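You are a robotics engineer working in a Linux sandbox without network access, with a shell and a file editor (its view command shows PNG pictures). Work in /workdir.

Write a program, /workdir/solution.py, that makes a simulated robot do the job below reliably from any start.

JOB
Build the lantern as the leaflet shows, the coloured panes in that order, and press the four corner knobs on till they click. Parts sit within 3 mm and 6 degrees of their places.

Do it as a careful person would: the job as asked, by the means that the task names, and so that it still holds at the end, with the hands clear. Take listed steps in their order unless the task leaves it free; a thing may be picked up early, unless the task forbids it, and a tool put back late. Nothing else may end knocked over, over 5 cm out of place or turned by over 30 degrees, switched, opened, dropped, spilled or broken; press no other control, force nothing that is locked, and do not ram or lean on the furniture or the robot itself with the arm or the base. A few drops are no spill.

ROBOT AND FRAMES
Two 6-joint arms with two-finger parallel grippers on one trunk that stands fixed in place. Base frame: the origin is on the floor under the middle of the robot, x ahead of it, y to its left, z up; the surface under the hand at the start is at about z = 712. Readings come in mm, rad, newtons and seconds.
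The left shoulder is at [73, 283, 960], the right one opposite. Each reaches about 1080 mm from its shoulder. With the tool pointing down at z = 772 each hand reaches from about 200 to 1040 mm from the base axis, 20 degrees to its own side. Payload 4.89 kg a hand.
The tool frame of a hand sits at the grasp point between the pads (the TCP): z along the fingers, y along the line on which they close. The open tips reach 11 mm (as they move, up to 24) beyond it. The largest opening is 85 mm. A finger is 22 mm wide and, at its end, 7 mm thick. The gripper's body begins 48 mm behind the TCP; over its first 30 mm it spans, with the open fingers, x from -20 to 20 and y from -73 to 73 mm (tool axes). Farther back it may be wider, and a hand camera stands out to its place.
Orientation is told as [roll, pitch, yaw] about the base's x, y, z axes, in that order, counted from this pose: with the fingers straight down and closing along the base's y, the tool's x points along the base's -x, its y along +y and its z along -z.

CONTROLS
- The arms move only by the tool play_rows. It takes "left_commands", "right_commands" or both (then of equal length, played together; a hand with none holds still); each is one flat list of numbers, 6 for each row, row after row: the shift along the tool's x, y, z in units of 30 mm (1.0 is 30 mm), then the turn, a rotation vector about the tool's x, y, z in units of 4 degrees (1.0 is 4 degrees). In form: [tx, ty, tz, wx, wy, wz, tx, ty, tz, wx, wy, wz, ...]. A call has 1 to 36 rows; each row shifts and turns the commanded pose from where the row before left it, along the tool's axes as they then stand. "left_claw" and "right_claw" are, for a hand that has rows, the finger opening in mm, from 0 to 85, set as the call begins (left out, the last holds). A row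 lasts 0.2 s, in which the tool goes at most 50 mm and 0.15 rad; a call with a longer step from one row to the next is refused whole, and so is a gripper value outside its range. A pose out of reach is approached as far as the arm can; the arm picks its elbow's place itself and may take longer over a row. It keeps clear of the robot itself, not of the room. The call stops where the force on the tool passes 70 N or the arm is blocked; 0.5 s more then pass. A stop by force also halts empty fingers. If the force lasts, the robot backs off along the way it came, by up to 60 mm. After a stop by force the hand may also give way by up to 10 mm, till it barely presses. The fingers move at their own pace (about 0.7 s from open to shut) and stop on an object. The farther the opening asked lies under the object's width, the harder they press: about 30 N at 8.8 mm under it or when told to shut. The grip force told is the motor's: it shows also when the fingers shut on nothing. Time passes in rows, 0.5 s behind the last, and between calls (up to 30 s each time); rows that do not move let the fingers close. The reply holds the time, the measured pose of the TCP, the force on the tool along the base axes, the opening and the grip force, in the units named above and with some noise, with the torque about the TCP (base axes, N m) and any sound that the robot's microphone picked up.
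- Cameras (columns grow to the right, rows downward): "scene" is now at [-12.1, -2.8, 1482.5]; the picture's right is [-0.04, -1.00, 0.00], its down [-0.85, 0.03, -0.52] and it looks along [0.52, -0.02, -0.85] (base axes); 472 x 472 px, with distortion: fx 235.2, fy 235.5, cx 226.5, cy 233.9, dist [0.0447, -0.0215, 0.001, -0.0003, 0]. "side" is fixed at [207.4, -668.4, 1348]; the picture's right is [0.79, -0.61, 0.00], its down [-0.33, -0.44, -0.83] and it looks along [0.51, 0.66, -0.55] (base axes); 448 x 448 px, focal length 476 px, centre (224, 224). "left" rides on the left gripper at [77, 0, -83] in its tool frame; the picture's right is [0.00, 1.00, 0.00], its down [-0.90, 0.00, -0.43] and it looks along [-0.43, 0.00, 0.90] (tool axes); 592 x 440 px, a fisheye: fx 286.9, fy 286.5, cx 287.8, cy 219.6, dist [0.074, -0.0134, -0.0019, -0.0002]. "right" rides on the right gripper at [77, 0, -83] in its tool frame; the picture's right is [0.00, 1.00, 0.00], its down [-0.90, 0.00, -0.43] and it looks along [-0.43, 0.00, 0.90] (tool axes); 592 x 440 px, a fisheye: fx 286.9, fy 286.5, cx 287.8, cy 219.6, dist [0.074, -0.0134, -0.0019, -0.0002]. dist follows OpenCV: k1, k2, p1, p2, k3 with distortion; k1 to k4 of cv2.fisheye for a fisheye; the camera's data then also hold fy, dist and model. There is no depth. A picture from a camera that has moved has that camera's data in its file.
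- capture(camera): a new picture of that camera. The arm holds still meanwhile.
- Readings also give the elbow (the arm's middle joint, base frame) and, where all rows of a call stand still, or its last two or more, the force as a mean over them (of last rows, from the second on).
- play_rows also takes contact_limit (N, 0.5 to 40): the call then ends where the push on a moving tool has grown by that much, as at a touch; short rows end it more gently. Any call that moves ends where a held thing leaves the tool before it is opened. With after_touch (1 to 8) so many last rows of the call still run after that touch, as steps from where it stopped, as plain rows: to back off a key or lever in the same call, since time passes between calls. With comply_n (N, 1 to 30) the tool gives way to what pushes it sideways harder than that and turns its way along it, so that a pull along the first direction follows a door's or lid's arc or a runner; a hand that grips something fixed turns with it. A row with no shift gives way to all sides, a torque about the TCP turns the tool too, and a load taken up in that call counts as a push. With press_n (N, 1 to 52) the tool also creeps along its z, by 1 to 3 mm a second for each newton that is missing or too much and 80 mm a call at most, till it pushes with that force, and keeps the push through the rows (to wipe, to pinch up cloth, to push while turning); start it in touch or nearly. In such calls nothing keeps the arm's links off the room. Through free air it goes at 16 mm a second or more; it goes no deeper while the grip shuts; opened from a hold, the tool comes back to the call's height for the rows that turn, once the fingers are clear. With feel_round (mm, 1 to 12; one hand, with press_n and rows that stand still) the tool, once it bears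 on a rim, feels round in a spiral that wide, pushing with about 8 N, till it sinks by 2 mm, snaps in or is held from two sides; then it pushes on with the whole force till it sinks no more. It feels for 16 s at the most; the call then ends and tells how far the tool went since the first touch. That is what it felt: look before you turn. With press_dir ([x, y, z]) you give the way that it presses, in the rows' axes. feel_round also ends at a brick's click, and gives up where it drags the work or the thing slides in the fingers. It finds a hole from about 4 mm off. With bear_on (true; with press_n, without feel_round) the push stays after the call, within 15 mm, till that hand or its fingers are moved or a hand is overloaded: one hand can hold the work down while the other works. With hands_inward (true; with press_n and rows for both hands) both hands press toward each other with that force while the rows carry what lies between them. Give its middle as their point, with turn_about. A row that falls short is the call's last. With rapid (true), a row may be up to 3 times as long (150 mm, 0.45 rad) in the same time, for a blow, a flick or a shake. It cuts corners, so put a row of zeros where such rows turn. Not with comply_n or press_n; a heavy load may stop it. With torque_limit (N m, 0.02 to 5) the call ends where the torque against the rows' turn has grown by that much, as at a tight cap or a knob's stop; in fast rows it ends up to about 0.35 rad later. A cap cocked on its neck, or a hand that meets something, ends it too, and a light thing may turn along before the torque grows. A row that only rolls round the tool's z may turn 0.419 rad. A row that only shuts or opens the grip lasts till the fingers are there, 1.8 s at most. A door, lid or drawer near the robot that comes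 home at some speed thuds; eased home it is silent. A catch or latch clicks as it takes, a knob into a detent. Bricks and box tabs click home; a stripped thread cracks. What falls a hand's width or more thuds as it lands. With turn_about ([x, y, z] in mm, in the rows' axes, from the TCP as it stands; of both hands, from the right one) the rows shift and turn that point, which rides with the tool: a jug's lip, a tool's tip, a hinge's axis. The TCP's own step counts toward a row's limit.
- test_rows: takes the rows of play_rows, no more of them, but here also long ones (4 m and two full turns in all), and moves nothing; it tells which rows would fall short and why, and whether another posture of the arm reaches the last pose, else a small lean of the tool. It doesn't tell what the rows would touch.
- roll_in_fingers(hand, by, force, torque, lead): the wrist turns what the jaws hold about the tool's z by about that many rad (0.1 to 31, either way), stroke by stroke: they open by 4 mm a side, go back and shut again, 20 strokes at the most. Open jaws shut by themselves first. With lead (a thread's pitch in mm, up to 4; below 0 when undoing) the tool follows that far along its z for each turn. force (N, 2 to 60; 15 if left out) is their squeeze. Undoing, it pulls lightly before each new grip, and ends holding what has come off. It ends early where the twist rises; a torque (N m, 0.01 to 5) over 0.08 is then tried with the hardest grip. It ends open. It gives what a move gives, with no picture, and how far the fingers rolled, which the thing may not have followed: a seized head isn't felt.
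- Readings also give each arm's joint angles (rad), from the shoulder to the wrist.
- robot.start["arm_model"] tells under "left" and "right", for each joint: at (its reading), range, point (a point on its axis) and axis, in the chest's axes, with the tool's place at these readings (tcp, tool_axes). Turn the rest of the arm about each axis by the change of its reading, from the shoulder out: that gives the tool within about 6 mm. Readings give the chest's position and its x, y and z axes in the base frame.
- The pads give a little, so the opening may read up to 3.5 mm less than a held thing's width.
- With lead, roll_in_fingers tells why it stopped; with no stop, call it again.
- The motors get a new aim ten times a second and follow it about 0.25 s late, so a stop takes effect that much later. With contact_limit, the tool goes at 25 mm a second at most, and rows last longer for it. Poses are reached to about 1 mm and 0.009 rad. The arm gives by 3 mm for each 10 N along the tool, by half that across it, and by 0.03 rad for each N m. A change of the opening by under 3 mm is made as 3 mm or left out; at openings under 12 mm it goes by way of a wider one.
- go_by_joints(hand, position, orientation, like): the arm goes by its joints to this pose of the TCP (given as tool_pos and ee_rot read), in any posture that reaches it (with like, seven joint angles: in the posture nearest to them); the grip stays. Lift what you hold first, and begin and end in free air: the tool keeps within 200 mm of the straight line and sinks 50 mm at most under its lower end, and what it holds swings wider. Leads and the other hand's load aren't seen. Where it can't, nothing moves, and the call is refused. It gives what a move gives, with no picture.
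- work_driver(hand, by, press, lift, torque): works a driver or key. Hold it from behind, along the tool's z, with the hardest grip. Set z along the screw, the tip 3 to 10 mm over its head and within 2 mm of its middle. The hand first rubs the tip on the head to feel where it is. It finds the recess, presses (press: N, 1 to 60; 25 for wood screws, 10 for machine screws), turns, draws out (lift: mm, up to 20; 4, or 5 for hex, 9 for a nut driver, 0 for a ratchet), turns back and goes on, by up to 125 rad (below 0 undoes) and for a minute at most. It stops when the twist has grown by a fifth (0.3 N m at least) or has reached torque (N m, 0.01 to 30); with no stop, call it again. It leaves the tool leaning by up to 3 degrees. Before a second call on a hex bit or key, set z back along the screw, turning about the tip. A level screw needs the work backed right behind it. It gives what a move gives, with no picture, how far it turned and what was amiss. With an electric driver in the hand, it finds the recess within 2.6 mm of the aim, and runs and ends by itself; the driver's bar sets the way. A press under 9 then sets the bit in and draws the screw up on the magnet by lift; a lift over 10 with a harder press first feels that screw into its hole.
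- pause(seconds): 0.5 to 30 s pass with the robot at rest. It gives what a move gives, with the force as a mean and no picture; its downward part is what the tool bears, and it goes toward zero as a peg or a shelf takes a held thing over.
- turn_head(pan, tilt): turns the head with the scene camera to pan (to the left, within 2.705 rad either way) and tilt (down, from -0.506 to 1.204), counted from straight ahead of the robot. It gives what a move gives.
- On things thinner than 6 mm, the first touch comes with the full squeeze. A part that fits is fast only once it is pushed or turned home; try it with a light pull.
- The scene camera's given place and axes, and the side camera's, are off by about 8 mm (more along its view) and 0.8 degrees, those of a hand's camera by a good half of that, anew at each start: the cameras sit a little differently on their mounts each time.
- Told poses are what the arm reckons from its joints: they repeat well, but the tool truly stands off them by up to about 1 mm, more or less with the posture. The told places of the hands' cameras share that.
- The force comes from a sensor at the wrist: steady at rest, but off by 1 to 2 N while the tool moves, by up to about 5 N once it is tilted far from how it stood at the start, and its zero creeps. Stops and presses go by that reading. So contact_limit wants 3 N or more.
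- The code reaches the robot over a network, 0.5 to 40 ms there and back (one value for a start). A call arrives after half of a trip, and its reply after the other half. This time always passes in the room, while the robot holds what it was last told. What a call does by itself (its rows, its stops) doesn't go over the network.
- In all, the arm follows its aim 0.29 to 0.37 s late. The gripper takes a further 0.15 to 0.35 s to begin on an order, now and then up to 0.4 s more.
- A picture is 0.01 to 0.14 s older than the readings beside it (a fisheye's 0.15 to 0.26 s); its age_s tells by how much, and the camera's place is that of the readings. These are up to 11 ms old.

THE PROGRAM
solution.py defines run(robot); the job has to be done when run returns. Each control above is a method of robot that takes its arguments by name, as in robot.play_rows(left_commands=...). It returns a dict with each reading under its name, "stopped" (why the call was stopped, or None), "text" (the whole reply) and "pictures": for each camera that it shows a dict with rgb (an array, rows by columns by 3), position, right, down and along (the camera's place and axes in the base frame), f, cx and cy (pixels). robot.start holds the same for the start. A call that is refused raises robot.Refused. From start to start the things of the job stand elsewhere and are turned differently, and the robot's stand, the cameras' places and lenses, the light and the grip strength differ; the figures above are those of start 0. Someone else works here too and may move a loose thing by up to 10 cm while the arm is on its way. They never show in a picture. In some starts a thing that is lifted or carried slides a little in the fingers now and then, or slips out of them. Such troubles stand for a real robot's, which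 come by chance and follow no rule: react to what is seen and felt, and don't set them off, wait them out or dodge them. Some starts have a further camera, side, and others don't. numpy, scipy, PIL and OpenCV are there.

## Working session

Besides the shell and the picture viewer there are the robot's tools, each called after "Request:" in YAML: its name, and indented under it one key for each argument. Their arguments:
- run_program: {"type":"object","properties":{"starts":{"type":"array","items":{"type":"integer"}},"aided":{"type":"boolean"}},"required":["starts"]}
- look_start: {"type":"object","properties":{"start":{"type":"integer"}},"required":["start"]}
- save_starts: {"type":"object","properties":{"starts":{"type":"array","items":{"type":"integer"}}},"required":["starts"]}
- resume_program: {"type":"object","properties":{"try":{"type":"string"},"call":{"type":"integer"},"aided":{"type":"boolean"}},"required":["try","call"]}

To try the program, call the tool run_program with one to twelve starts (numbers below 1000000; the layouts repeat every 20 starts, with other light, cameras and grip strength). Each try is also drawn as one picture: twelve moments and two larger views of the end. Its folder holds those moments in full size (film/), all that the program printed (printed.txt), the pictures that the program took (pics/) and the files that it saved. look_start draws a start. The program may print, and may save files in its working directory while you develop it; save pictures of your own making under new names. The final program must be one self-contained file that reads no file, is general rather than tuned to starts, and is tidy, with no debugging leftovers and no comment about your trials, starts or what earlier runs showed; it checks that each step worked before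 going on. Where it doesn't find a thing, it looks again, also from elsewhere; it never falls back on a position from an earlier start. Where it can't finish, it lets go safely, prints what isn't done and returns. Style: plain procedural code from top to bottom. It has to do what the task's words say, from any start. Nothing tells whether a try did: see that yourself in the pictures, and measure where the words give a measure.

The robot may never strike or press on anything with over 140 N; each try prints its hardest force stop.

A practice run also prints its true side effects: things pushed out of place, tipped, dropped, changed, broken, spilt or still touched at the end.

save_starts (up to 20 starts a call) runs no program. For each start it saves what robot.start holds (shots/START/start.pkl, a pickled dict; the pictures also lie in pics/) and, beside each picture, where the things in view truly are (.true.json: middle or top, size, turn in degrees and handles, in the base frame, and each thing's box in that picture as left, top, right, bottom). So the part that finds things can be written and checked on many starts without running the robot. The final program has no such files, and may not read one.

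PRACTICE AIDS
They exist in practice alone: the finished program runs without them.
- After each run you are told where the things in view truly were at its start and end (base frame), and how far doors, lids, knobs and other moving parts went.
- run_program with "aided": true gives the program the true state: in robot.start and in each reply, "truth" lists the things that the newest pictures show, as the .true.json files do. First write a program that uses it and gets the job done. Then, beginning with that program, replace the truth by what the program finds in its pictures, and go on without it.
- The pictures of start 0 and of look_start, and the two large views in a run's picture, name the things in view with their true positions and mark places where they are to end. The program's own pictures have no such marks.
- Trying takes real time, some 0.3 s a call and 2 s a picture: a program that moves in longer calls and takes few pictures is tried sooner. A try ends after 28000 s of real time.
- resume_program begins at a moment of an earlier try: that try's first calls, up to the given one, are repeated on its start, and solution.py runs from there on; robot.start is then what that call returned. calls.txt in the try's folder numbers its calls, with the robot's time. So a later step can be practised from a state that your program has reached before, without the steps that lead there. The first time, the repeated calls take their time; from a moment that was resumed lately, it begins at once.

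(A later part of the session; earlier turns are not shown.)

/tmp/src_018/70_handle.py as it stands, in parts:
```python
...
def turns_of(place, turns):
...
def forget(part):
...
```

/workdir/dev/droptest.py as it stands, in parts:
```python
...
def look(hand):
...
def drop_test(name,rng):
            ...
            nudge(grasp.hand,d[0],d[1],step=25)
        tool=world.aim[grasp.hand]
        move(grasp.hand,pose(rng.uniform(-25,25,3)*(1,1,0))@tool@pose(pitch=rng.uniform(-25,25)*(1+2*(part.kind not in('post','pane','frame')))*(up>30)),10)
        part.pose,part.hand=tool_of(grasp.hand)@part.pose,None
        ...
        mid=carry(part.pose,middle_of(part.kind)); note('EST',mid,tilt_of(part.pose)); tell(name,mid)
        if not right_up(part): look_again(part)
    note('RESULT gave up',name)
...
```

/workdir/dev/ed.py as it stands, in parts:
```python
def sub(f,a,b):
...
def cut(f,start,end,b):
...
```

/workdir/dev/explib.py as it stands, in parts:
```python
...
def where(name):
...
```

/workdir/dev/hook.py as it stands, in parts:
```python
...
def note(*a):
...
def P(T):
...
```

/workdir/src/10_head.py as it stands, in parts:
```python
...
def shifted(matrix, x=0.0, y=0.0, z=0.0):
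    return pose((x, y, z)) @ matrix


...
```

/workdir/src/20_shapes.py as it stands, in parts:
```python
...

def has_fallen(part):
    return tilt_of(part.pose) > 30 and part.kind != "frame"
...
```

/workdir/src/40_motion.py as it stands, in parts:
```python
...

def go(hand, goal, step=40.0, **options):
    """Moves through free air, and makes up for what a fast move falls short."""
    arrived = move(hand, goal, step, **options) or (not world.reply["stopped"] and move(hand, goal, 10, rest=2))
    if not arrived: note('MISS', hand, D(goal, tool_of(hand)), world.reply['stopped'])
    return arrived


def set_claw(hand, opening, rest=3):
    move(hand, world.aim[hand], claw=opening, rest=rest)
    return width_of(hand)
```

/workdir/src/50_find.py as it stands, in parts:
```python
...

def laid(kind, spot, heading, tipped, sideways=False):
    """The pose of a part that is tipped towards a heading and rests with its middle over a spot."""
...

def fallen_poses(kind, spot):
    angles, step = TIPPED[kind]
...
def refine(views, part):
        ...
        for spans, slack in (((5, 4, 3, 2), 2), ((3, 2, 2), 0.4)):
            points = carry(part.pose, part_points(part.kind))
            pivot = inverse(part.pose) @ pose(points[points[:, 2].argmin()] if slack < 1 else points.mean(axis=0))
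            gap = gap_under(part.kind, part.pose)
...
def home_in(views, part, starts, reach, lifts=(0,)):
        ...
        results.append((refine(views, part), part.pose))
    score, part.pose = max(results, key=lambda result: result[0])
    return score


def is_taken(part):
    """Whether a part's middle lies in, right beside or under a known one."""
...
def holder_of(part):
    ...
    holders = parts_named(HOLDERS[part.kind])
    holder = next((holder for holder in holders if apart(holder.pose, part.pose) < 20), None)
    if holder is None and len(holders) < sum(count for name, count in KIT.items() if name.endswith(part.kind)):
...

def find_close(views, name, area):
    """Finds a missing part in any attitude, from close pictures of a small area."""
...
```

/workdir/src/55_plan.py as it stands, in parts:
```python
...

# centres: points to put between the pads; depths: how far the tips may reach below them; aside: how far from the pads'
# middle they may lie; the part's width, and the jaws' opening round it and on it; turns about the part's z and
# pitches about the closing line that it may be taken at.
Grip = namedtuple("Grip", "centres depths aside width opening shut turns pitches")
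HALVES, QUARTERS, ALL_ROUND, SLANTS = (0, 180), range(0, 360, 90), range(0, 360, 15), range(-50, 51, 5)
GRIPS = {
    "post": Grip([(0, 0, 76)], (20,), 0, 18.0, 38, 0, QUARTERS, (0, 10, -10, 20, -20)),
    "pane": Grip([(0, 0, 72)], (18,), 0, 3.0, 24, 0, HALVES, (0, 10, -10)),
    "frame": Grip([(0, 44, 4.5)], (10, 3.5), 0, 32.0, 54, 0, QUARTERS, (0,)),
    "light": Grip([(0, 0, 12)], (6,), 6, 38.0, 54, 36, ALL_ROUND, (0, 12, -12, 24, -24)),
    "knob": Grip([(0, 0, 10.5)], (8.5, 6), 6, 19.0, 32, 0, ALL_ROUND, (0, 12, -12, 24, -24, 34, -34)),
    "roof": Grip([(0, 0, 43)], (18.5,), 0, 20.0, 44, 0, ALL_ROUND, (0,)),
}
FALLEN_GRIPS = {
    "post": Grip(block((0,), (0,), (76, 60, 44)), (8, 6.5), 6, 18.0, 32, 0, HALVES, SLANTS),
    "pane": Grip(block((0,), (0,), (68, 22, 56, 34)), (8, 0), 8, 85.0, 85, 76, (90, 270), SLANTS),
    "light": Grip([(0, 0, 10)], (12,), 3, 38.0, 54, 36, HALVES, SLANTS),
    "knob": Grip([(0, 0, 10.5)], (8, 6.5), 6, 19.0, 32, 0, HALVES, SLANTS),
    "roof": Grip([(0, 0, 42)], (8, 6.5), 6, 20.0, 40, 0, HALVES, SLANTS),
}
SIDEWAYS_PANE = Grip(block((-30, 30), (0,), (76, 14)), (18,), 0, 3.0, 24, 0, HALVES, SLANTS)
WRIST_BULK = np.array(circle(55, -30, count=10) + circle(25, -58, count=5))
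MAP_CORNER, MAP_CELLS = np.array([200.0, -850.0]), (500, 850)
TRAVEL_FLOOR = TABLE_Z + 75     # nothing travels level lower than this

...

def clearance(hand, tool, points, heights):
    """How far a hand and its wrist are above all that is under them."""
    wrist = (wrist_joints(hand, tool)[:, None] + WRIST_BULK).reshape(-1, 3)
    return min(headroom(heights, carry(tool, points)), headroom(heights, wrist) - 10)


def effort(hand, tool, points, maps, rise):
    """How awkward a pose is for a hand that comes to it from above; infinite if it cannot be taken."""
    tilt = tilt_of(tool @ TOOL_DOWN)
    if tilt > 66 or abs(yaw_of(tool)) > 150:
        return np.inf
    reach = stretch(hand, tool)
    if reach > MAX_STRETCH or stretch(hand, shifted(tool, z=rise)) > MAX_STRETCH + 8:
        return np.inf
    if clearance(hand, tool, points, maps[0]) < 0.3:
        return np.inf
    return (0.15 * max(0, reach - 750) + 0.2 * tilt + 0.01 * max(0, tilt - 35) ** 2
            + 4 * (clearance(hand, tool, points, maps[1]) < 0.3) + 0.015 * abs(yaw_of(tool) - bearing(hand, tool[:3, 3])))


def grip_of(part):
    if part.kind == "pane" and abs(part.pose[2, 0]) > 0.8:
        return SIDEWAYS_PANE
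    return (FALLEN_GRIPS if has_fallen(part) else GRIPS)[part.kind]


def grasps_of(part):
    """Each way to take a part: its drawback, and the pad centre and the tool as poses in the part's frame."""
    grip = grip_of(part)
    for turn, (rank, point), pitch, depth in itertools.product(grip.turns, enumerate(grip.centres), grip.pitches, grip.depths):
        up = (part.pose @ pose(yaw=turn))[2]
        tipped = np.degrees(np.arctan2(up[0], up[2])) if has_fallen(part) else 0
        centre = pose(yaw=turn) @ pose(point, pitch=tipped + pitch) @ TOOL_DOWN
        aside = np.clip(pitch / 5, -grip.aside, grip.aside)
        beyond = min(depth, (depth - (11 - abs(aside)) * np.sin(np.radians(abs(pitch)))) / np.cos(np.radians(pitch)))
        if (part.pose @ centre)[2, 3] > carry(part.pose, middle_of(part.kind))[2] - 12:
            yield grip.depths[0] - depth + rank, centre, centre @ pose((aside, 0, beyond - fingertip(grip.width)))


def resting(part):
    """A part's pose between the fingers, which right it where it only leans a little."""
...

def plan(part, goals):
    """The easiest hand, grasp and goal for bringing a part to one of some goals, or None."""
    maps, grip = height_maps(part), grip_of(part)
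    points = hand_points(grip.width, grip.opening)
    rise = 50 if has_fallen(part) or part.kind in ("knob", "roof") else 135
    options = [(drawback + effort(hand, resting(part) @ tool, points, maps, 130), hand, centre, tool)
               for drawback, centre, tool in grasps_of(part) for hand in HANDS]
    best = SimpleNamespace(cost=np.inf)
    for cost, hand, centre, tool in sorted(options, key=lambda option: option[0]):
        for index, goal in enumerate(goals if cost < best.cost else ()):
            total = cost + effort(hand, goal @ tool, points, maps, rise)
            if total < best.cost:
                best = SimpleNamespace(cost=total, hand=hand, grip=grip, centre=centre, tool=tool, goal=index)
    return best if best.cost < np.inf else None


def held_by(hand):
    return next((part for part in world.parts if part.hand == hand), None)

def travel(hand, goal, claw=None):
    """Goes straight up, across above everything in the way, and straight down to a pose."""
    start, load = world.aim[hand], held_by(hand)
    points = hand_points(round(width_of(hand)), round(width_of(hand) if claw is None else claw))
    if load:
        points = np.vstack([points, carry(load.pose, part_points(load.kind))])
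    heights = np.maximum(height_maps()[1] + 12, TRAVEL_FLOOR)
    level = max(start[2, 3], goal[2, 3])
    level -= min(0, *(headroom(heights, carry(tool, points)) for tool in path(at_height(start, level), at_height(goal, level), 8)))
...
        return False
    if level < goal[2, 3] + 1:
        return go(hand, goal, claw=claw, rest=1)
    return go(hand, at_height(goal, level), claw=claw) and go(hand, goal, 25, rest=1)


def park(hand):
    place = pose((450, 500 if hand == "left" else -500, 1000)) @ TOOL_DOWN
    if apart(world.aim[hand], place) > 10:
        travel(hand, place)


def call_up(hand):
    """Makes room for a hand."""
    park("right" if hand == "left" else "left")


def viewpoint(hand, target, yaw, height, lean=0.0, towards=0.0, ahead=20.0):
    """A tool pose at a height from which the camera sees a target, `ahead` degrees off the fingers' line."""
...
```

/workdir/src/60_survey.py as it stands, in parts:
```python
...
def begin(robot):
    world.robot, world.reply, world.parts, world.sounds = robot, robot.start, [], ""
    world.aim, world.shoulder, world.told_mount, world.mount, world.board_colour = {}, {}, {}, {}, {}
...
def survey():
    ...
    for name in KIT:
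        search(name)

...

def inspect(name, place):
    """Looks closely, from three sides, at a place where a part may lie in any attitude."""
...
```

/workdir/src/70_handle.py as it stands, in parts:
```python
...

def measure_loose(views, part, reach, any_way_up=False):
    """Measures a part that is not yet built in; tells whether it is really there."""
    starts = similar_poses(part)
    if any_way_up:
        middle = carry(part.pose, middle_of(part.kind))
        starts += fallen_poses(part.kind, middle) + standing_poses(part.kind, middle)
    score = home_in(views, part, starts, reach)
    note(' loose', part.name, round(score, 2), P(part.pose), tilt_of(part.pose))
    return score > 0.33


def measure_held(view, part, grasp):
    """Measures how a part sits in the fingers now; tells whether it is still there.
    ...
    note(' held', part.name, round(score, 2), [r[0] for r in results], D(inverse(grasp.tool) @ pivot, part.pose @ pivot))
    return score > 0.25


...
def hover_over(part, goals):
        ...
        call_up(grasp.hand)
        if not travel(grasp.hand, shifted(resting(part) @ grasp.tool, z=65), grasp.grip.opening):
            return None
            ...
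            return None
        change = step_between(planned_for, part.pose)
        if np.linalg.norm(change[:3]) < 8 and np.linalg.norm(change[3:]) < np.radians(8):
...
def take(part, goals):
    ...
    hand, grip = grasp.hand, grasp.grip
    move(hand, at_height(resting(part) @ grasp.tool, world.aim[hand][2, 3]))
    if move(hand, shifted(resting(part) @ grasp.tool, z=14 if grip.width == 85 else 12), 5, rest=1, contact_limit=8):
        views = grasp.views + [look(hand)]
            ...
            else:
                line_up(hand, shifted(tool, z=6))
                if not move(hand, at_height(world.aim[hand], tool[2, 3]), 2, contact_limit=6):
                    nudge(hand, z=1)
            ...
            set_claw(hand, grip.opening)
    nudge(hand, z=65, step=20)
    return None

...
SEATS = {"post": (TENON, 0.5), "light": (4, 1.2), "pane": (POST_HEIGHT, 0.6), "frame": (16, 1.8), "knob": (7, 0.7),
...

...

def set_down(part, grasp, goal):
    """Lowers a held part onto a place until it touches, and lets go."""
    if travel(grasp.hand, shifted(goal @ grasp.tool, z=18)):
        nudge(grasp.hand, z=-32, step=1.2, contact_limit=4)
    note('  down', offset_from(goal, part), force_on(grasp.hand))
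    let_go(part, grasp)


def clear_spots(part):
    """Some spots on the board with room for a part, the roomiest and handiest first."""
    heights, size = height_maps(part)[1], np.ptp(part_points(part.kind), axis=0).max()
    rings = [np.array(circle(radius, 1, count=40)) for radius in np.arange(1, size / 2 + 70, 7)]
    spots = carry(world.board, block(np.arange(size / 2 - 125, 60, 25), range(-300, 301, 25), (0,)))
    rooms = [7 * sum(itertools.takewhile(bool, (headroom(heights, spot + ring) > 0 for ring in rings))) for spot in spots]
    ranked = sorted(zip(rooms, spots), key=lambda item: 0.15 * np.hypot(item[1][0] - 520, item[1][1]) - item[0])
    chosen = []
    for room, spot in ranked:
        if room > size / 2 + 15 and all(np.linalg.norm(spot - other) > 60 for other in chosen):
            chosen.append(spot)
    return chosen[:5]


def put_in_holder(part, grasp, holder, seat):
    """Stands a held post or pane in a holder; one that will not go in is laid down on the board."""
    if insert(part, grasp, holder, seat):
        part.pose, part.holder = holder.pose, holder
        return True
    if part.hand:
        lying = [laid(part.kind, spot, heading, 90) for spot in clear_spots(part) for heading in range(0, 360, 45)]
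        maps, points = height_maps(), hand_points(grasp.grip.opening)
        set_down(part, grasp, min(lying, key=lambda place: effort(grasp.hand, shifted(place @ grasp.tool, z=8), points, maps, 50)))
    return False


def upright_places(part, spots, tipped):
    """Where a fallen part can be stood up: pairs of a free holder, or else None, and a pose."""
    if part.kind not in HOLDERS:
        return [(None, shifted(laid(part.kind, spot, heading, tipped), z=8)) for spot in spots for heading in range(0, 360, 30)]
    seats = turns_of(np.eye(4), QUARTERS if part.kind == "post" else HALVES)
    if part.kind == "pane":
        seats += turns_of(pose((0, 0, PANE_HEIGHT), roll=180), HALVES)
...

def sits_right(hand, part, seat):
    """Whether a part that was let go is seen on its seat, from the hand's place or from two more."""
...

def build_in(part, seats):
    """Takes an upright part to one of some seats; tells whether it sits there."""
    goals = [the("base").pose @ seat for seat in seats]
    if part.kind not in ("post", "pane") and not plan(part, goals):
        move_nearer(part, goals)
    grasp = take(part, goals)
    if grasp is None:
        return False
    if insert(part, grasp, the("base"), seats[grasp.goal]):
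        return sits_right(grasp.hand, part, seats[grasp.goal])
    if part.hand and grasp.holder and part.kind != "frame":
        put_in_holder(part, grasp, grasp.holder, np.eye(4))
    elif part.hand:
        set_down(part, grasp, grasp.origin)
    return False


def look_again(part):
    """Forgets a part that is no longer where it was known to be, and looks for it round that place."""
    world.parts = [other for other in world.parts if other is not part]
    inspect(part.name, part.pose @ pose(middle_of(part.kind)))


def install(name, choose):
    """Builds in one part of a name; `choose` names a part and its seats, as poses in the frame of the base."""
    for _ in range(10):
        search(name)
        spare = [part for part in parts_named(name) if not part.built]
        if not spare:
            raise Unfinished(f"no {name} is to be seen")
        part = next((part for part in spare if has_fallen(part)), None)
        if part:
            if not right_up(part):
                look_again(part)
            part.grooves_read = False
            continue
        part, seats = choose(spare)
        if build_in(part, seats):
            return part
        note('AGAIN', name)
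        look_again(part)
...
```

View /workdir/view/a.png

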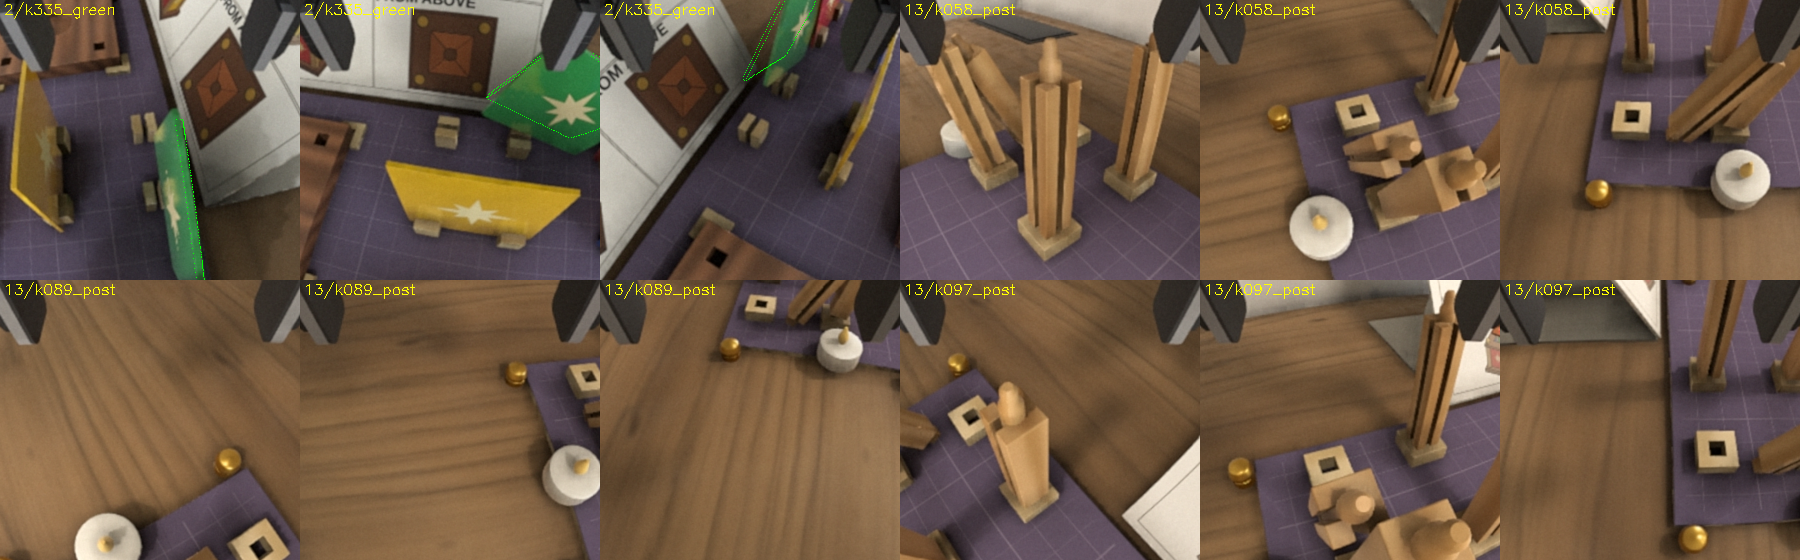

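```bash
cd /workdir && cat > /tmp/e.py <<'E'
exec(open('/workdir/dev/ed.py').read())
# ---- finding
cut('50_find.py','def laid(','def fallen_poses(','''def rested(kind, spot, attitude):
    """The pose of a part that rests in some attitude with its middle over a spot."""
    place = pose(spot - carry(attitude, middle_of(kind))) @ attitude
    return shifted(place, z=-gap_under(kind, place))


def laid(kind, spot, heading, tipped, sideways=False):
    """The pose of a part that is tipped towards a heading."""
    return rested(kind, spot, pose(yaw=heading, pitch=tipped) @ pose(yaw=90 if kind == "pane" else 0) @ pose(pitch=90 * sideways))


''')
cut('50_find.py','def find_close(',None,'''def twisted_poses(part):
    """A part's pose turned about its middle: round the vertical, and round its own axis or, for a pane, in its plane."""
    middle = pose(middle_of(part.kind))
    level = pose((part.pose @ middle)[:3, 3])
    poses = [place @ inverse(level) @ part.pose for place in turns_of(level, spread_of(45, 3))]
    if part.kind == "pane":
        return poses + [part.pose @ middle @ pose(pitch=turn) @ inverse(middle) for turn in spread_of(90, 4)]
    return poses + turns_of(part.pose, range(0, 360, 10) if part.kind in ("post", "frame", "roof") else ())


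def find_close(views, name, area):
    """Finds a missing part in any attitude, from close pictures of a small area."""
    kind, found = name.split()[-1], []
    for holder in free_holders(kind) if kind in HOLDERS else ():
        if apart(holder.pose, area[0]) < 100:
            part = new_part(name, holder.pose)
            found.append((home_in(views, part, similar_poses(part), 4.5), part))
    for place, half in stray_patches(views, name, area):
        part = new_part(name, pose(place[:3, 3]))
        starts = fallen_poses(kind, place[:3, 3]) + standing_poses(kind, place[:3, 3])
        reach = 12 + abs(half[0] - np.ptp(part_points(kind), axis=0).max() / 2)
        home_in(views, part, coloured_poses(views, name, starts, reach), 4.5, (-4, 0, 4))
        home_in(views, part, twisted_poses(part), 13)
        found.append((home_in(views, part, twisted_poses(part), 3, (-3, 0, 3)), part))
        note('  stray', name, P(place)[:2], half, found[-1][0], P(part.pose), tilt_of(part.pose))
        if found[-1][0] > 0.6 and not is_taken(part):
            break
    adopt(found, 0.38)
''')
sub('50_find.py','if apart(holder.pose, part.pose) < 20), None)','if apart(holder.pose, part.pose) < 8 and tilt_of(part.pose) < 8), None)')
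sub('50_find.py','''            points = carry(part.pose, part_points(part.kind))
''','''            if part.kind in ("knob", "light"):
                part.pose = part.pose @ pose(yaw=np.degrees(np.arctan2(-part.pose[2, 1], -part.pose[2, 0])))
            points = carry(part.pose, part_points(part.kind))
''')
sub('20_shapes.py','''def has_fallen(part):''','''def centre_of(part):
    return pose(carry(part.pose, middle_of(part.kind)))


def has_fallen(part):''')
sub('50_find.py','''    middle = pose(middle_of(part.kind))
    level = pose((part.pose @ middle)[:3, 3])
''','''    middle, level = pose(middle_of(part.kind)), centre_of(part)
''')
# ---- motion
cut('40_motion.py','def go(','def set_claw(','''def go(hand, goal, step=40.0, **options):
    """Moves through free air, and makes up for what a fast move falls short."""
    arrived = move(hand, goal, step, **options) or (not world.reply["stopped"] and move(hand, goal, 10, rest=2))
    if not arrived: note('MISS', hand, D(goal, tool_of(hand)), world.reply['stopped'])
    if world.reply["stopped"] and "left the tool" not in world.reply["stopped"]:
        world.bumps += 1
        if world.bumps > 2:
            raise Unfinished("an arm keeps meeting something unseen")
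    return arrived


''')
sub('60_survey.py','world.robot, world.reply, world.parts, world.sounds = robot, robot.start, [], ""','world.robot, world.reply, world.parts, world.sounds, world.bumps = robot, robot.start, [], "", 0')
# ---- planning
cut('55_plan.py','# centres: points','WRIST_BULK =','''# centres: points to put between the pads; depths: how far the tips may reach below them; aside: how far from the pads'
# middle they may lie; the part's width, and the jaws' opening round it and on it; turns about the part's z, pitches
# about the closing line and swings about the vertical that it may be taken at.
Grip = namedtuple("Grip", "centres depths aside width opening shut turns pitches swings", defaults=[(0,)])
HALVES, QUARTERS, ALL_ROUND, SLANTS = (0, 180), range(0, 360, 90), range(0, 360, 15), range(-50, 51, 5)
PANE_RIM = [(x, 0, z) for x, _, z in block((0, -30, 30), (0,), (78, 12, 45)) if x or z != 45]
GRIPS = {
    "post": [Grip([(0, 0, 76)], (20,), 0, 18.0, 38, 0, QUARTERS, (0, 10, -10, 20, -20))],
    "pane": [Grip([(0, 0, 72)], (18,), 0, 3.0, 24, 0, HALVES, (0, 10, -10))],
    "frame": [Grip([(0, 44, 4.5)], (10, 3.5), 0, 32.0, 54, 0, QUARTERS, (0,))],
    "light": [Grip([(0, 0, 12)], (6,), 6, 38.0, 54, 36, ALL_ROUND, (0, 12, -12, 24, -24))],
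    "knob": [Grip([(0, 0, 10.5)], (8.5, 6), 6, 19.0, 32, 0, ALL_ROUND, (0, 12, -12, 24, -24, 34, -34))],
    "roof": [Grip([(0, 0, 43)], (18.5,), 0, 20.0, 44, 0, ALL_ROUND, (0,))],
}
FALLEN_GRIPS = {
    "post": [Grip(block((0,), (0,), (76, 60, 44, 28, 12)), (8, 6.5), 6, 18.0, 30, 0, QUARTERS, SLANTS)],
    "pane": [Grip(PANE_RIM, (18, 8), 0, 3.0, 20, 0, HALVES, SLANTS),
             Grip(block((0,), (0,), (68, 22, 56, 34)), (8, 0), 8, 85.0, 85, 76, (90, 270), SLANTS)],
    "light": [Grip([(0, 0, 10)], (12, 6), 3, 38.0, 50, 36, HALVES, SLANTS)],
    "knob": [Grip([(0, 0, 10.5)], (8, 6.5), 6, 19.0, 30, 0, HALVES, SLANTS),
             Grip([(0, 0, 10)], (8, 6.5), 6, 20.0, 29, 0, HALVES, (0, 20, -20), (90, 25, -25, 50, -50, 70, -70))],
    "roof": [Grip([(0, 0, 42)], (8, 6.5), 6, 20.0, 40, 0, range(0, 360, 45), SLANTS)],
}
''')
cut('55_plan.py','def clearance(','def resting(','''def clearance(hand, tool, points, heights):
    """How far a hand and its wrist are above all that is under them."""
    joints, room = wrist_joints(hand, tool), headroom(heights, carry(tool, points))
    return room if joints is None else min(room, headroom(heights, (joints[:, None] + WRIST_BULK).reshape(-1, 3)) - 10)


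def raised(tool, distance):
    """A pose drawn back upwards, square to the line on which the fingers close."""
    return shifted(tool, *distance * unit((0, 0, 1) - tool[2, 1] * tool[:3, 1]))


def effort(hand, tool, points, maps, rise):
    """How awkward a pose is for a hand that comes to it from above; infinite if it cannot be taken."""
    tilt = np.degrees(np.arccos(np.clip(-tool[2, 2], -1, 1)))
    if tilt > 66 or abs(yaw_of(tool)) > 150:
        return np.inf
    reach = stretch(hand, tool)
    if reach > MAX_STRETCH or stretch(hand, shifted(tool, z=rise)) > MAX_STRETCH + 8:
        return np.inf
    if any(clearance(hand, raised(tool, up), points, maps[0]) < 0.3 for up in ((0, 30, 65) if abs(tool[2, 1]) > 0.15 else (0,))):
        return np.inf
    return (0.15 * max(0, reach - 750) + 0.2 * tilt + 0.01 * max(0, tilt - 35) ** 2 + 10 * abs(tool[2, 1])
            + 4 * (clearance(hand, tool, points, maps[1]) < 0.3) + 0.015 * abs(yaw_of(tool) - bearing(hand, tool[:3, 3])))


def grips_of(part):
    return (FALLEN_GRIPS if has_fallen(part) else GRIPS)[part.kind]


def grasps_of(part, grip):
    """Each way to take a part with a grip: its drawback, and the pad centre and the tool as poses in the part's frame."""
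    for turn, (rank, point), swing, pitch, depth in itertools.product(
            grip.turns, enumerate(grip.centres), grip.swings, grip.pitches, grip.depths):
        up = (part.pose @ pose(yaw=turn))[2]
        tipped = np.degrees(np.arctan2(up[0], up[2])) if has_fallen(part) else 0
        centre = pose(yaw=turn) @ pose(point, pitch=tipped) @ pose(yaw=swing, pitch=pitch) @ TOOL_DOWN
        aside = np.clip(pitch / 5, -grip.aside, grip.aside)
        beyond = min(depth, (depth - (11 - abs(aside)) * np.sin(np.radians(abs(pitch)))) / np.cos(np.radians(pitch)))
        tool = centre @ pose((aside, 0, beyond - fingertip(grip.width)))
        x, _, z = carry(inverse(tool), part_points(part.kind)).T
        clear_of_palm = np.all(z > np.where(np.abs(x) < 26, -44, -70))
        if clear_of_palm and abs(up[1]) < (0.85 if grip.width < grip.opening else 0.3):
            yield grip.depths[0] - depth + rank, centre, tool


''')
cut('55_plan.py','def plan(','def held_by(','''def plan(part, goals):
    """The easiest hand, grasp and goal for bringing a part to one of some goals, or None."""
    maps, place, best = height_maps(part), resting(part), SimpleNamespace(cost=np.inf)
    rise = 50 if has_fallen(part) or part.kind in ("knob", "roof") else 135
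    for rank, grip in enumerate(grips_of(part)):
        points = hand_points(grip.width, grip.opening)
        options = [(12 * rank + drawback + effort(hand, place @ tool, points, maps, 130), hand, centre, tool)
                   for drawback, centre, tool in grasps_of(part, grip) for hand in HANDS]
        for cost, hand, centre, tool in sorted(options, key=lambda option: option[0]):
            for index, goal in enumerate(goals if cost < best.cost else ()):
                total = cost + effort(hand, goal @ tool, points, maps, rise)
                if total < best.cost:
                    best = SimpleNamespace(cost=total, hand=hand, grip=grip, centre=centre, tool=tool, goal=index)
    return best if best.cost < np.inf else None


''')
cut('55_plan.py','def travel(','def viewpoint(','''def travel(hand, goal, claw=None):
    """Goes straight up as far as need be, across above everything in the way, and straight down to a pose."""
    start, load = world.aim[hand], held_by(hand)
    points = hand_points(round(width_of(hand)), round(width_of(hand) if claw is None else claw))
    if load:
        points = np.vstack([points, carry(load.pose, part_points(load.kind))])
    heights = np.maximum(height_maps()[1] + 12, TRAVEL_FLOOR)
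    level = start[2, 3] - min(clearance(hand, tool, points, heights) for tool in path(start, at_height(goal, start[2, 3]), 8))
    if level > start[2, 3] + 1 and not go(hand, at_height(start, level), 25):
        return False
    if level < goal[2, 3] + 1:
        return go(hand, goal, claw=claw, rest=1)
    return go(hand, at_height(goal, level), claw=claw) and go(hand, goal, 25, rest=1)


def park(hand):
    """Takes a hand out to its side; tells whether it is there."""
    place = pose((450, 500 if hand == "left" else -500, 1000)) @ TOOL_DOWN
    return any(apart(world.aim[hand], place) < 10 or travel(hand, place) for _ in range(2))


def call_up(hand):
    """Makes room for a hand."""
    if not park("right" if hand == "left" else "left"):
        raise Unfinished("one arm cannot get out of the other's way")


''')
# ---- survey
cut('60_survey.py','def inspect(',None,'''def forget(part):
    world.parts = [other for other in world.parts if other is not part]


def inspect(name, place, again=True):
    """Looks closely, from three sides, at a place where a part may lie in any attitude."""
    spot = at_height(place, np.clip(place[2, 3], BOARD_Z + 10, BOARD_Z + 30))[:3, 3]
    hand, known = nearest_hand(spot), len(parts_named(name))
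    height = 870 if name.split()[-1] in HOLDERS else 845
    yaws = [bearing(hand, spot) + swing for swing in (70, 0, -70)]
    views = [view for yaw in yaws if (view := look_at(hand, spot, yaw, height, 8, yaw, 24))]
    for i, view in enumerate(views): keep(f'{name}_i{i}', view)
    if len(views) > 1:
        find_close(views, name, (pose(spot, yaw_of(world.board)), np.array([130, 130])))
    for part in parts_named(name)[known:]:
        if again and has_fallen(part) and apart(centre_of(part), place) > 55:
            forget(part)
            inspect(name, centre_of(part), False)


def search(name):
    """Looks over the table, from ever different places, until all parts of a name are known."""
    for stance in OVERVIEWS:
        if is_missing(name):
            for hand in HANDS:
                call_up(hand)
            views = overview(*stance)
            for i, view in enumerate(views): keep(f'{name}_o{i}', view)
            for other in KIT:
                add_missing(other, views)
            for place, _ in stray_patches(views, name, work_area())[:4]:
                if is_missing(name):
                    inspect(name, place)


def look_again(part):
    """Forgets a part that is no longer where it was known to be, and looks for it, first round that place."""
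    forget(part)
    inspect(part.name, centre_of(part))
    search(part.name)
''')
# ---- handling
cut('70_handle.py','def measure_loose(','def measure_held(','''def measure_loose(views, part, reach, any_way_up=False):
    """Measures a part that is not yet built in; tells whether it is really there."""
    starts = similar_poses(part) + (fallen_poses(part.kind, centre_of(part)[:3, 3]) if any_way_up else [])
    score = home_in(views, part, starts, reach)
    note(' loose', part.name, round(score, 2), P(part.pose), tilt_of(part.pose))
    return score > 0.33


''')
sub('70_handle.py','''    score, part.pose = max(results, key=lambda result: result[0])
    score *= min(1.0, tint_share([view], part) / 0.4)
''','''    score, part.pose = max(results, key=lambda result: result[0])
    score *= min(1.0, tint_share([view], part) / 0.4)
    if score < 0.2:
        part.pose = before
''')
sub('70_handle.py','''    return score > 0.25
''','''    return width_of(grasp.hand) > grasp.grip.shut + (0.7 if score < 0.4 else 0.3)
''')
cut('70_handle.py','        if not travel(grasp.hand, shifted(resting(part) @ grasp.tool, z=65)','        change = step_between','''        if not travel(grasp.hand, raised(resting(part) @ grasp.tool, 65), grasp.grip.opening):
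            return None
        grasp.views, fallen = [look(grasp.hand)], has_fallen(part)
        keep(part.name + '_h', grasp.views[0])
        if not measure_loose(grasp.views, part, 8, part.kind == "knob" and not fallen) or has_fallen(part) != fallen:
            return None
''')
sub('70_handle.py','''    move(hand, at_height(resting(part) @ grasp.tool, world.aim[hand][2, 3]))
    if move(hand, shifted(resting(part) @ grasp.tool, z=14 if grip.width == 85 else 12), 5, rest=1, contact_limit=8):''','''    move(hand, raised(resting(part) @ grasp.tool, 62))
    if move(hand, raised(resting(part) @ grasp.tool, 14 if grip.width == grip.opening else 12), 5, rest=1, contact_limit=8):''')
sub('70_handle.py','''                line_up(hand, shifted(tool, z=6))
                if not move(hand, at_height(world.aim[hand], tool[2, 3]), 2, contact_limit=6):''','''                line_up(hand, raised(tool, 6))
                if not move(hand, raised(world.aim[hand], tool[2, 3] - world.aim[hand][2, 3]), 2, contact_limit=6):''')
sub('70_handle.py','''    nudge(hand, z=65, step=20)
    return None''','''    move(hand, raised(world.aim[hand], 65), 20)
    return None''')
sub('70_handle.py','"roof": (PLUG, 1.0), "stand": (TENON, 0.7), "rack": (18, 0.7)}','"roof": (PLUG, 1.0), "rack": (18, 0.7)}')
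cut('70_handle.py','def set_down(','def sits_right(','''def set_down(part, grasp, goal):
    """Lowers a held part onto a place until it touches, and lets go."""
    hand = grasp.hand
    if travel(hand, shifted(goal @ grasp.tool, z=20)) and measure_held(look(hand), part, grasp):
        move(hand, shifted(goal @ inverse(part.pose), z=12), 5, contact_limit=4)
        nudge(hand, z=-26, step=1.2, contact_limit=4)
    note('  down', offset_from(goal, part), force_on(grasp.hand), tilt_of(tool_of(hand) @ part.pose))
    let_go(part, grasp)


# ---------------------------------------------------------------- parts that have fallen or stand badly

def clear_places(part, attitude):
    """Poses just above the board where a part has room in an attitude, turned any way; the roomiest and handiest first."""
    heights = height_maps(part)[1]
    rings = [np.array(circle(radius, 1, count=40)) for radius in range(1, 100, 7)]
    spots = carry(world.board, block(range(-115, 60, 25), range(-325, 326, 25), (0,)))
    rooms = [7 * sum(itertools.takewhile(bool, (headroom(heights, spot + ring) > 0 for ring in rings))) for spot in spots]
    chosen = []
    for room, spot in sorted(zip(rooms, spots), key=lambda item: 0.12 * np.hypot(item[1][0] - 540, item[1][1]) - item[0]):
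        if room > 20 and all(np.linalg.norm(spot - other) > 60 for other in chosen):
            chosen.append(spot)
    places = [rested(part.kind, spot, pose(yaw=heading) @ attitude) for spot in chosen[:6] for heading in range(0, 360, 30)]
    outlines = [carry(place, part_points(part.kind)) for place in places]
    return [shifted(place, z=7) for place, points in zip(places, outlines)
            if headroom(heights, points) > -1 and inside_board(points).min() > 5]


def tipped_to(part, angle):
    """A part's attitude after it is tipped the shortest way to an angle from upright."""
    heading = np.degrees(np.arctan2(part.pose[1, 2], part.pose[0, 2]))
    return pose(pitch=angle - tilt_of(part.pose)) @ pose(yaw=-heading) @ part.pose


def move_to(part, places):
    """Takes a part and sets it down at one of some places."""
    if grasp := take(part, places):
        set_down(part, grasp, places[grasp.goal])


def relay(part, places, goals):
    """Carries a part to one of some places from which it can go on to one of its goals; tells whether there is such a place."""
    for place in places:
        known, part.pose = part.pose, shifted(place, z=-7)
        onward = plan(part, goals)
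        part.pose = known
        if onward and plan(part, [place]):
            note('relay', part.name, P(place))
            move_to(part, [place])
            return True
    return False


def put_in_rack(pane, grasp, rack, seat):
    """Stands a held pane in a rack, or failing that on the board."""
    if not insert(pane, grasp, rack, seat) and pane.hand:
        put_aside(pane, grasp)


def put_aside(part, grasp):
    """Sets a held part down on the board just as it is held."""
    maps, points = height_maps(), hand_points(grasp.grip.opening)
    places = clear_places(part, tool_of(grasp.hand) @ part.pose) + [grasp.origin]
    set_down(part, grasp, min(places, key=lambda place: effort(grasp.hand, place @ grasp.tool, points, maps, 50)))


def right_up(part):
    """Stands a fallen part up, or else lays it where and how that can be done next; tells whether there is a way."""
    if part.kind == "pane":
        seats = turns_of(np.eye(4), HALVES) + turns_of(pose((0, 0, PANE_HEIGHT), roll=180), HALVES)
        choices = list(itertools.product(free_holders("pane"), seats))
        goals = [rack.pose @ seat for rack, seat in choices]
        if plan(part, goals):
            if grasp := take(part, goals):
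                put_in_rack(part, grasp, *choices[grasp.goal])
            return True
    else:
        for angle in (0,) if part.kind == "post" else (0, 18):
            goals = clear_places(part, tipped_to(part, angle))
            if plan(part, goals):
                move_to(part, goals)
                return True
    if relay(part, clear_places(part, tipped_to(part, TIPPED[part.kind][0][0])), goals):
        return True
    if relay(part, clear_places(part, part.pose), clear_places(part, tipped_to(part, 86))):
        return True
    note('NOWAY', part.name, P(part.pose))
    return False


# ---------------------------------------------------------------- building a part in

''')
cut('70_handle.py','def build_in(',None,'''def build_in(part, seats):
    """Takes an upright part to one of some seats; tells whether it sits there."""
    goals = [the("base").pose @ seat for seat in seats]
    if part.kind != "pane" and not plan(part, goals):
        relay(part, clear_places(part, tipped_to(part, 0)), goals)
    grasp = take(part, goals)
    if grasp is None:
        return False
    if insert(part, grasp, the("base"), seats[grasp.goal]):
        return sits_right(grasp.hand, part, seats[grasp.goal])
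    if part.hand and part.kind == "pane":
        put_in_rack(part, grasp, grasp.holder or free_holders("pane")[0], np.eye(4))
    elif part.hand:
        put_aside(part, grasp)
    return False


def spare_parts(name):
    return [part for part in parts_named(name) if not part.built]


def install(name, choose):
    """Builds in one part of a name; `choose` names a part and its seats, as poses in the frame of the base."""
    for _ in range(12):
        if not spare_parts(name):
            search(name)
        if not spare_parts(name):
            raise Unfinished(f"no {name} is to be seen")
        standing = [part for part in spare_parts(name) if not has_fallen(part)]
        part = next((part for part in spare_parts(name) if has_fallen(part) and (right_up(part) or not standing)), None)
        if part is None:
            part, seats = choose(standing)
            if build_in(part, seats):
                return part
        note('AGAIN', name)
        look_again(part)
    raise Unfinished(f"a {name} would not go into its place")


''')
E
python3 /tmp/e.py; sed -i 's/^        if not right_up(part): look_again(part)/        way=right_up(part)\n        if not way: break\n        look_again(part)/; s/^        search(name)$//' dev/droptest.py; sed -i 's/        tool=world.aim\[grasp.hand\]$/        tool=world.aim[grasp.hand]; far=stretch(grasp.hand,tool)>730/; s/\*(up>30)),10)/*(up>30)*(not far)),10)/' dev/droptest.py
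cat > /tmp/o.py <<'E'
__name__='x'; exec(open('/workdir/dev/o18.py').read())
def move_to(part,places):
    g=plan(part,places); print('   MOVE',g.hand,round(g.cost,1),g.grip.width,P(resting(part)@g.tool@TOOL_DOWN),'->',P(places[g.goal]@g.tool@TOOL_DOWN),round(tilt_of(places[g.goal])))
def take(part,goals): move_to(part,goals)
for r,m in [('020_start2','d2'),('020_start7','d1'),('020_start12','d0'),('020_start12','d1'),('020_start16','d1')]:
    vars(world).update(pickle.load(open(f'/workdir/runs/{r}/state_{m}.pkl','rb')))
    p=[q for q in world.parts if q.name.startswith('lost')][-1]; t=time.time(); print(r,p.name); print(right_up(p),round(time.time()-t))
for run,name,a,b in (('020_start5','green pane',335,342),('020_start2','green pane',328,356),('020_start7','green pane',189,200),('020_start13','post',47,60)):
    for fs in inspections(run,name,a,b):
        vs,p,spot=redo(fs,name)
        if p: t=time.time(); print(has_fallen(p) and right_up(p),round(time.time()-t))
E
python3 /tmp/o.py 2>&1 | cut -c1-170
```

```text
Still running in the background as job /tmp/bash_jobs.1000/d9649aa49412 (pid 5501).
```

```bash
cd /workdir && kill -- -$(cat /tmp/bash_jobs.1000/d9649aa49412/pid); cat /tmp/bash_jobs.1000/d9649aa49412/std*; cat > /tmp/o2.py <<'E'
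__name__='x'; exec(open('/workdir/dev/o18.py').read())
vars(world).update(pickle.load(open(f'/workdir/runs/020_start12/state_d1.pkl','rb')))
p=[q for q in world.parts if q.name.startswith('lost')][-1]
t=time.time(); G=clear_places(p,tipped_to(p,0)); print(len(G),time.time()-t)
import cProfile,pstats
cProfile.run('plan(p,G[:1]);plan(p,G)','/tmp/prof'); pstats.Stats('/tmp/prof').sort_stats('cumtime').print_stats(12)
E
timeout 200 python3 /tmp/o2.py 2>&1 | cut -c1-130 | head -30
```

```text
72 0.05119156837463379
Fri Jan  1 01:29:49 2027    /tmp/prof

         332403 function calls in 0.703 seconds

   Ordered by: cumulative time
   List reduced from 153 to 12 due to restriction <12>

   ncalls  tottime  percall  cumtime  percall filename:lineno(function)
        1    0.000    0.000    0.703    0.703 {built-in method builtins.exec}
        1    0.002    0.002    0.703    0.703 <string>:1(<module>)
        2    0.008    0.004    0.701    0.351 /workdir/src/55_plan.py:113(plan)
     5052    0.013    0.000    0.373    0.000 /workdir/src/55_plan.py:74(effort)
      636    0.003    0.000    0.234    0.000 /workdir/src/55_plan.py:63(clearance)
        2    0.001    0.001    0.232    0.116 /workdir/src/55_plan.py:31(hand_points)
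       28    0.191    0.007    0.228    0.008 /workdir/src/20_shapes.py:164(surface_points)
      516    0.000    0.000    0.204    0.000 {built-in method builtins.any}
     1032    0.001    0.000    0.204    0.000 /workdir/src/55_plan.py:82(<genexpr>)
     1272    0.089    0.000    0.147    0.000 /workdir/src/55_plan.py:58(headroom)
     1776    0.027    0.000    0.115    0.000 /workdir/src/40_motion.py:23(wrist_joints)
     1140    0.002    0.000    0.081    0.000 /workdir/src/40_motion.py:36(stretch)
```

```bash
cd /workdir && cat > /tmp/e.py <<'E'
exec(open('/workdir/dev/ed.py').read())
cut('55_plan.py','def plan(','def held_by(','''def pickups(part):
    """The ways in which a hand can take a part where it lies, the easiest first."""
    maps, place, ways = height_maps(part), resting(part), []
    for rank, grip in enumerate(grips_of(part)):
        points = hand_points(grip.width, grip.opening)
        for (drawback, centre, tool), hand in itertools.product(grasps_of(part, grip), HANDS):
            cost = 12 * rank + drawback + effort(hand, place @ tool, points, maps, 130)
            if cost < np.inf:
                ways.append(SimpleNamespace(cost=cost, hand=hand, grip=grip, centre=centre, tool=tool))
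    return sorted(ways, key=lambda way: way.cost)


def plan(part, goals, ways=None):
    """The easiest hand, grasp and goal for bringing a part to one of some goals, or None."""
    maps, best, least = height_maps(part), None, np.inf
    rise = 50 if has_fallen(part) or part.kind in ("knob", "roof") else 135
    for way in pickups(part) if ways is None else ways:
        points = hand_points(way.grip.width, way.grip.opening)
        for index, goal in enumerate(goals if way.cost < least else ()):
            total = way.cost + effort(way.hand, goal @ way.tool, points, maps, rise, least - way.cost)
            if total < least:
                best, least = SimpleNamespace(**vars(way), goal=index), total
    return best


''')
cut('55_plan.py','def effort(','def grips_of(','''def effort(hand, tool, points, maps, rise, most=np.inf):
    """How awkward a pose is for a hand that comes to it from above; infinite if it cannot be taken or exceeds a bound."""
    tilt = np.degrees(np.arccos(max(-1, min(1, -tool[2, 2]))))
    cost = 0.2 * tilt + 0.01 * max(0, tilt - 35) ** 2 + 10 * abs(tool[2, 1])
    if cost > most or tilt > 66 or abs(yaw_of(tool)) > 150:
        return np.inf
    reach = stretch(hand, tool)
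    cost += 0.15 * max(0, reach - 750) + 0.015 * abs(yaw_of(tool) - bearing(hand, tool[:3, 3]))
    if cost > most or reach > MAX_STRETCH or stretch(hand, shifted(tool, z=rise)) > MAX_STRETCH + 8:
        return np.inf
    if any(clearance(hand, raised(tool, up), points, maps[0]) < 0.3 for up in ((0, 30, 65) if abs(tool[2, 1]) > 0.15 else (0,))):
        return np.inf
    return cost + 4 * (clearance(hand, tool, points, maps[1]) < 0.3)


''')
cut('70_handle.py','def relay(','def put_in_rack(','''def relay(part, places, goals):
    """Carries a part to one of some places from which it can go on to one of its goals; tells whether there is such a place."""
    ways = pickups(part)
    for place in places if ways else ():
        if plan(part, [place], ways):
            known, part.pose = part.pose, shifted(place, z=-7)
            onward = plan(part, goals)
            part.pose = known
            if onward:
                note('relay', part.name, P(place))
                move_to(part, [place])
                return True
    return False


''')
sub('10_head.py','''    return pose((x, y, z)) @ matrix
''','''    result = matrix.copy()
    result[:3, 3] += (x, y, z)
    return result
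''')
E
python3 /tmp/e.py; timeout 400 python3 -u /tmp/o.py 2>&1 | cut -c1-170
```

```text
020_start2 lost light
   MOVE left 16.7 38.0 [ 591.97  133.4   755.66    1.81   24.99 -121.67] -> [607.65 184.83 752.07   0.74 -46.94 -28.98] 18
True 1
020_start7 lost knob
NOWAY lost knob [685.89 239.25 726.32 -17.51  86.97  19.97]
False 1
020_start12 lost post
relay lost post [499.64 107.53 734.03 -90.    89.83 -30.  ]
   MOVE left 1.2 18.0 [842.47 225.35 737.62  -0.17   0.    -2.5 ] -> [529.59 159.51 750.94  -0.17  -0.03  60.  ] 90
True 1
020_start12 lost knob
relay lost knob [488.84 224.51 733.53  41.13  84.69  41.25]
   MOVE left 12.9 20.0 [552.7   57.51 743.78  -1.2   -3.28 -37.28] -> [498.86 223.48 751.02  -1.09  -3.32 110.28] 86
True 1
020_start16 lost knob
NOWAY lost knob [ 525.22 -144.89  725.87   -2.13   87.68  167.43]
False 1
  stray green pane [ 835.08 -266.32] [67. 43.] 0.74 [ 791.78 -312.68  753.31   89.99   56.14  152.65] 90.0
found green pane 0.74 [ 791.78 -312.68  753.31   89.99   56.14  152.65]
020_start5/k341_green_pane_i0.pkl [ 773.08 -344.32  727.24] 12 1
NOWAY green pane [ 791.78 -312.68  753.31   89.99   56.14  152.65]
False 1
  stray green pane [ 795.78 -366.77] [52.16 11.19] 0.47 [ 792.55 -418.52  755.17   25.13  -64.16 -118.61] 66.76
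  stray green pane [ 784.12 -367.94] [50.45 15.61] 0.47 [ 792.43 -418.6   755.2    25.05  -64.23 -118.57] 66.81
found green pane 0.47 [ 792.55 -418.52  755.17   25.13  -64.16 -118.61]
020_start2/k335_green_pane_i0.pkl [ 784.61 -292.12  725.42] 25 1
   MOVE right 10.3 3.0 [ 792.9  -340.61  794.54  -12.95   34.31   76.9 ] -> [ 780.65 -324.79  805.12    0.    -31.33   89.92] 0
True 1
  stray green pane [ 707.41 -251.07] [46.31 40.38] 0.71 [ 732.72 -257.37  734.62   54.59   -0.04  -89.79] 54.59
found green pane 0.71 [ 732.72 -257.37  734.62   54.59   -0.04  -89.79]
020_start7/k196_green_pane_i0.pkl [ 726.63 -254.52  726.92] 13 1
relay green pane [575.09  29.66 726.54  90.    -0.05 180.  ]
   MOVE right 24.2 85.0 [ 684.22 -257.52  774.12   -0.05   30.      0.19] -> [575.09  92.07 730.63  -0.05  -5.41 -89.99] 90
True 2
  stray post [764.09 160.97] [40.23 25.56] 0.44 [789.13 191.12 730.49  34.3    4.64 -83.35] 34.58
  stray post [739.18 165.65] [32.57 13.85] 0.42 [789.96 192.37 731.09  34.91   5.48 -83.38] 35.28
  stray post [772.57 183.24] [33.62  9.07] 0.44 [789.13 191.12 730.49  34.3    4.66 -83.36] 34.58
  stray post [920.01 184.4 ] [40.35 17.1 ] 0.04 [944.02 198.08 724.65  94.33 -44.33 -57.06] 93.1
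  stray post [795.52 244.9 ] [33.38 18.45] 0.17 [809.51 256.53 731.54 -56.21 -47.47 127.25] 67.92
found post 0.44 [789.13 191.12 730.49  34.3    4.66 -83.36]
020_start13/k058_post_i0.pkl [811.21 190.8  728.54] 59 1
   MOVE left 11.9 18.0 [775.34 186.   773.42   4.73   9.97   7.46] -> [609.39  66.67 779.64   0.    44.3  -38.23] 0
True 1
```

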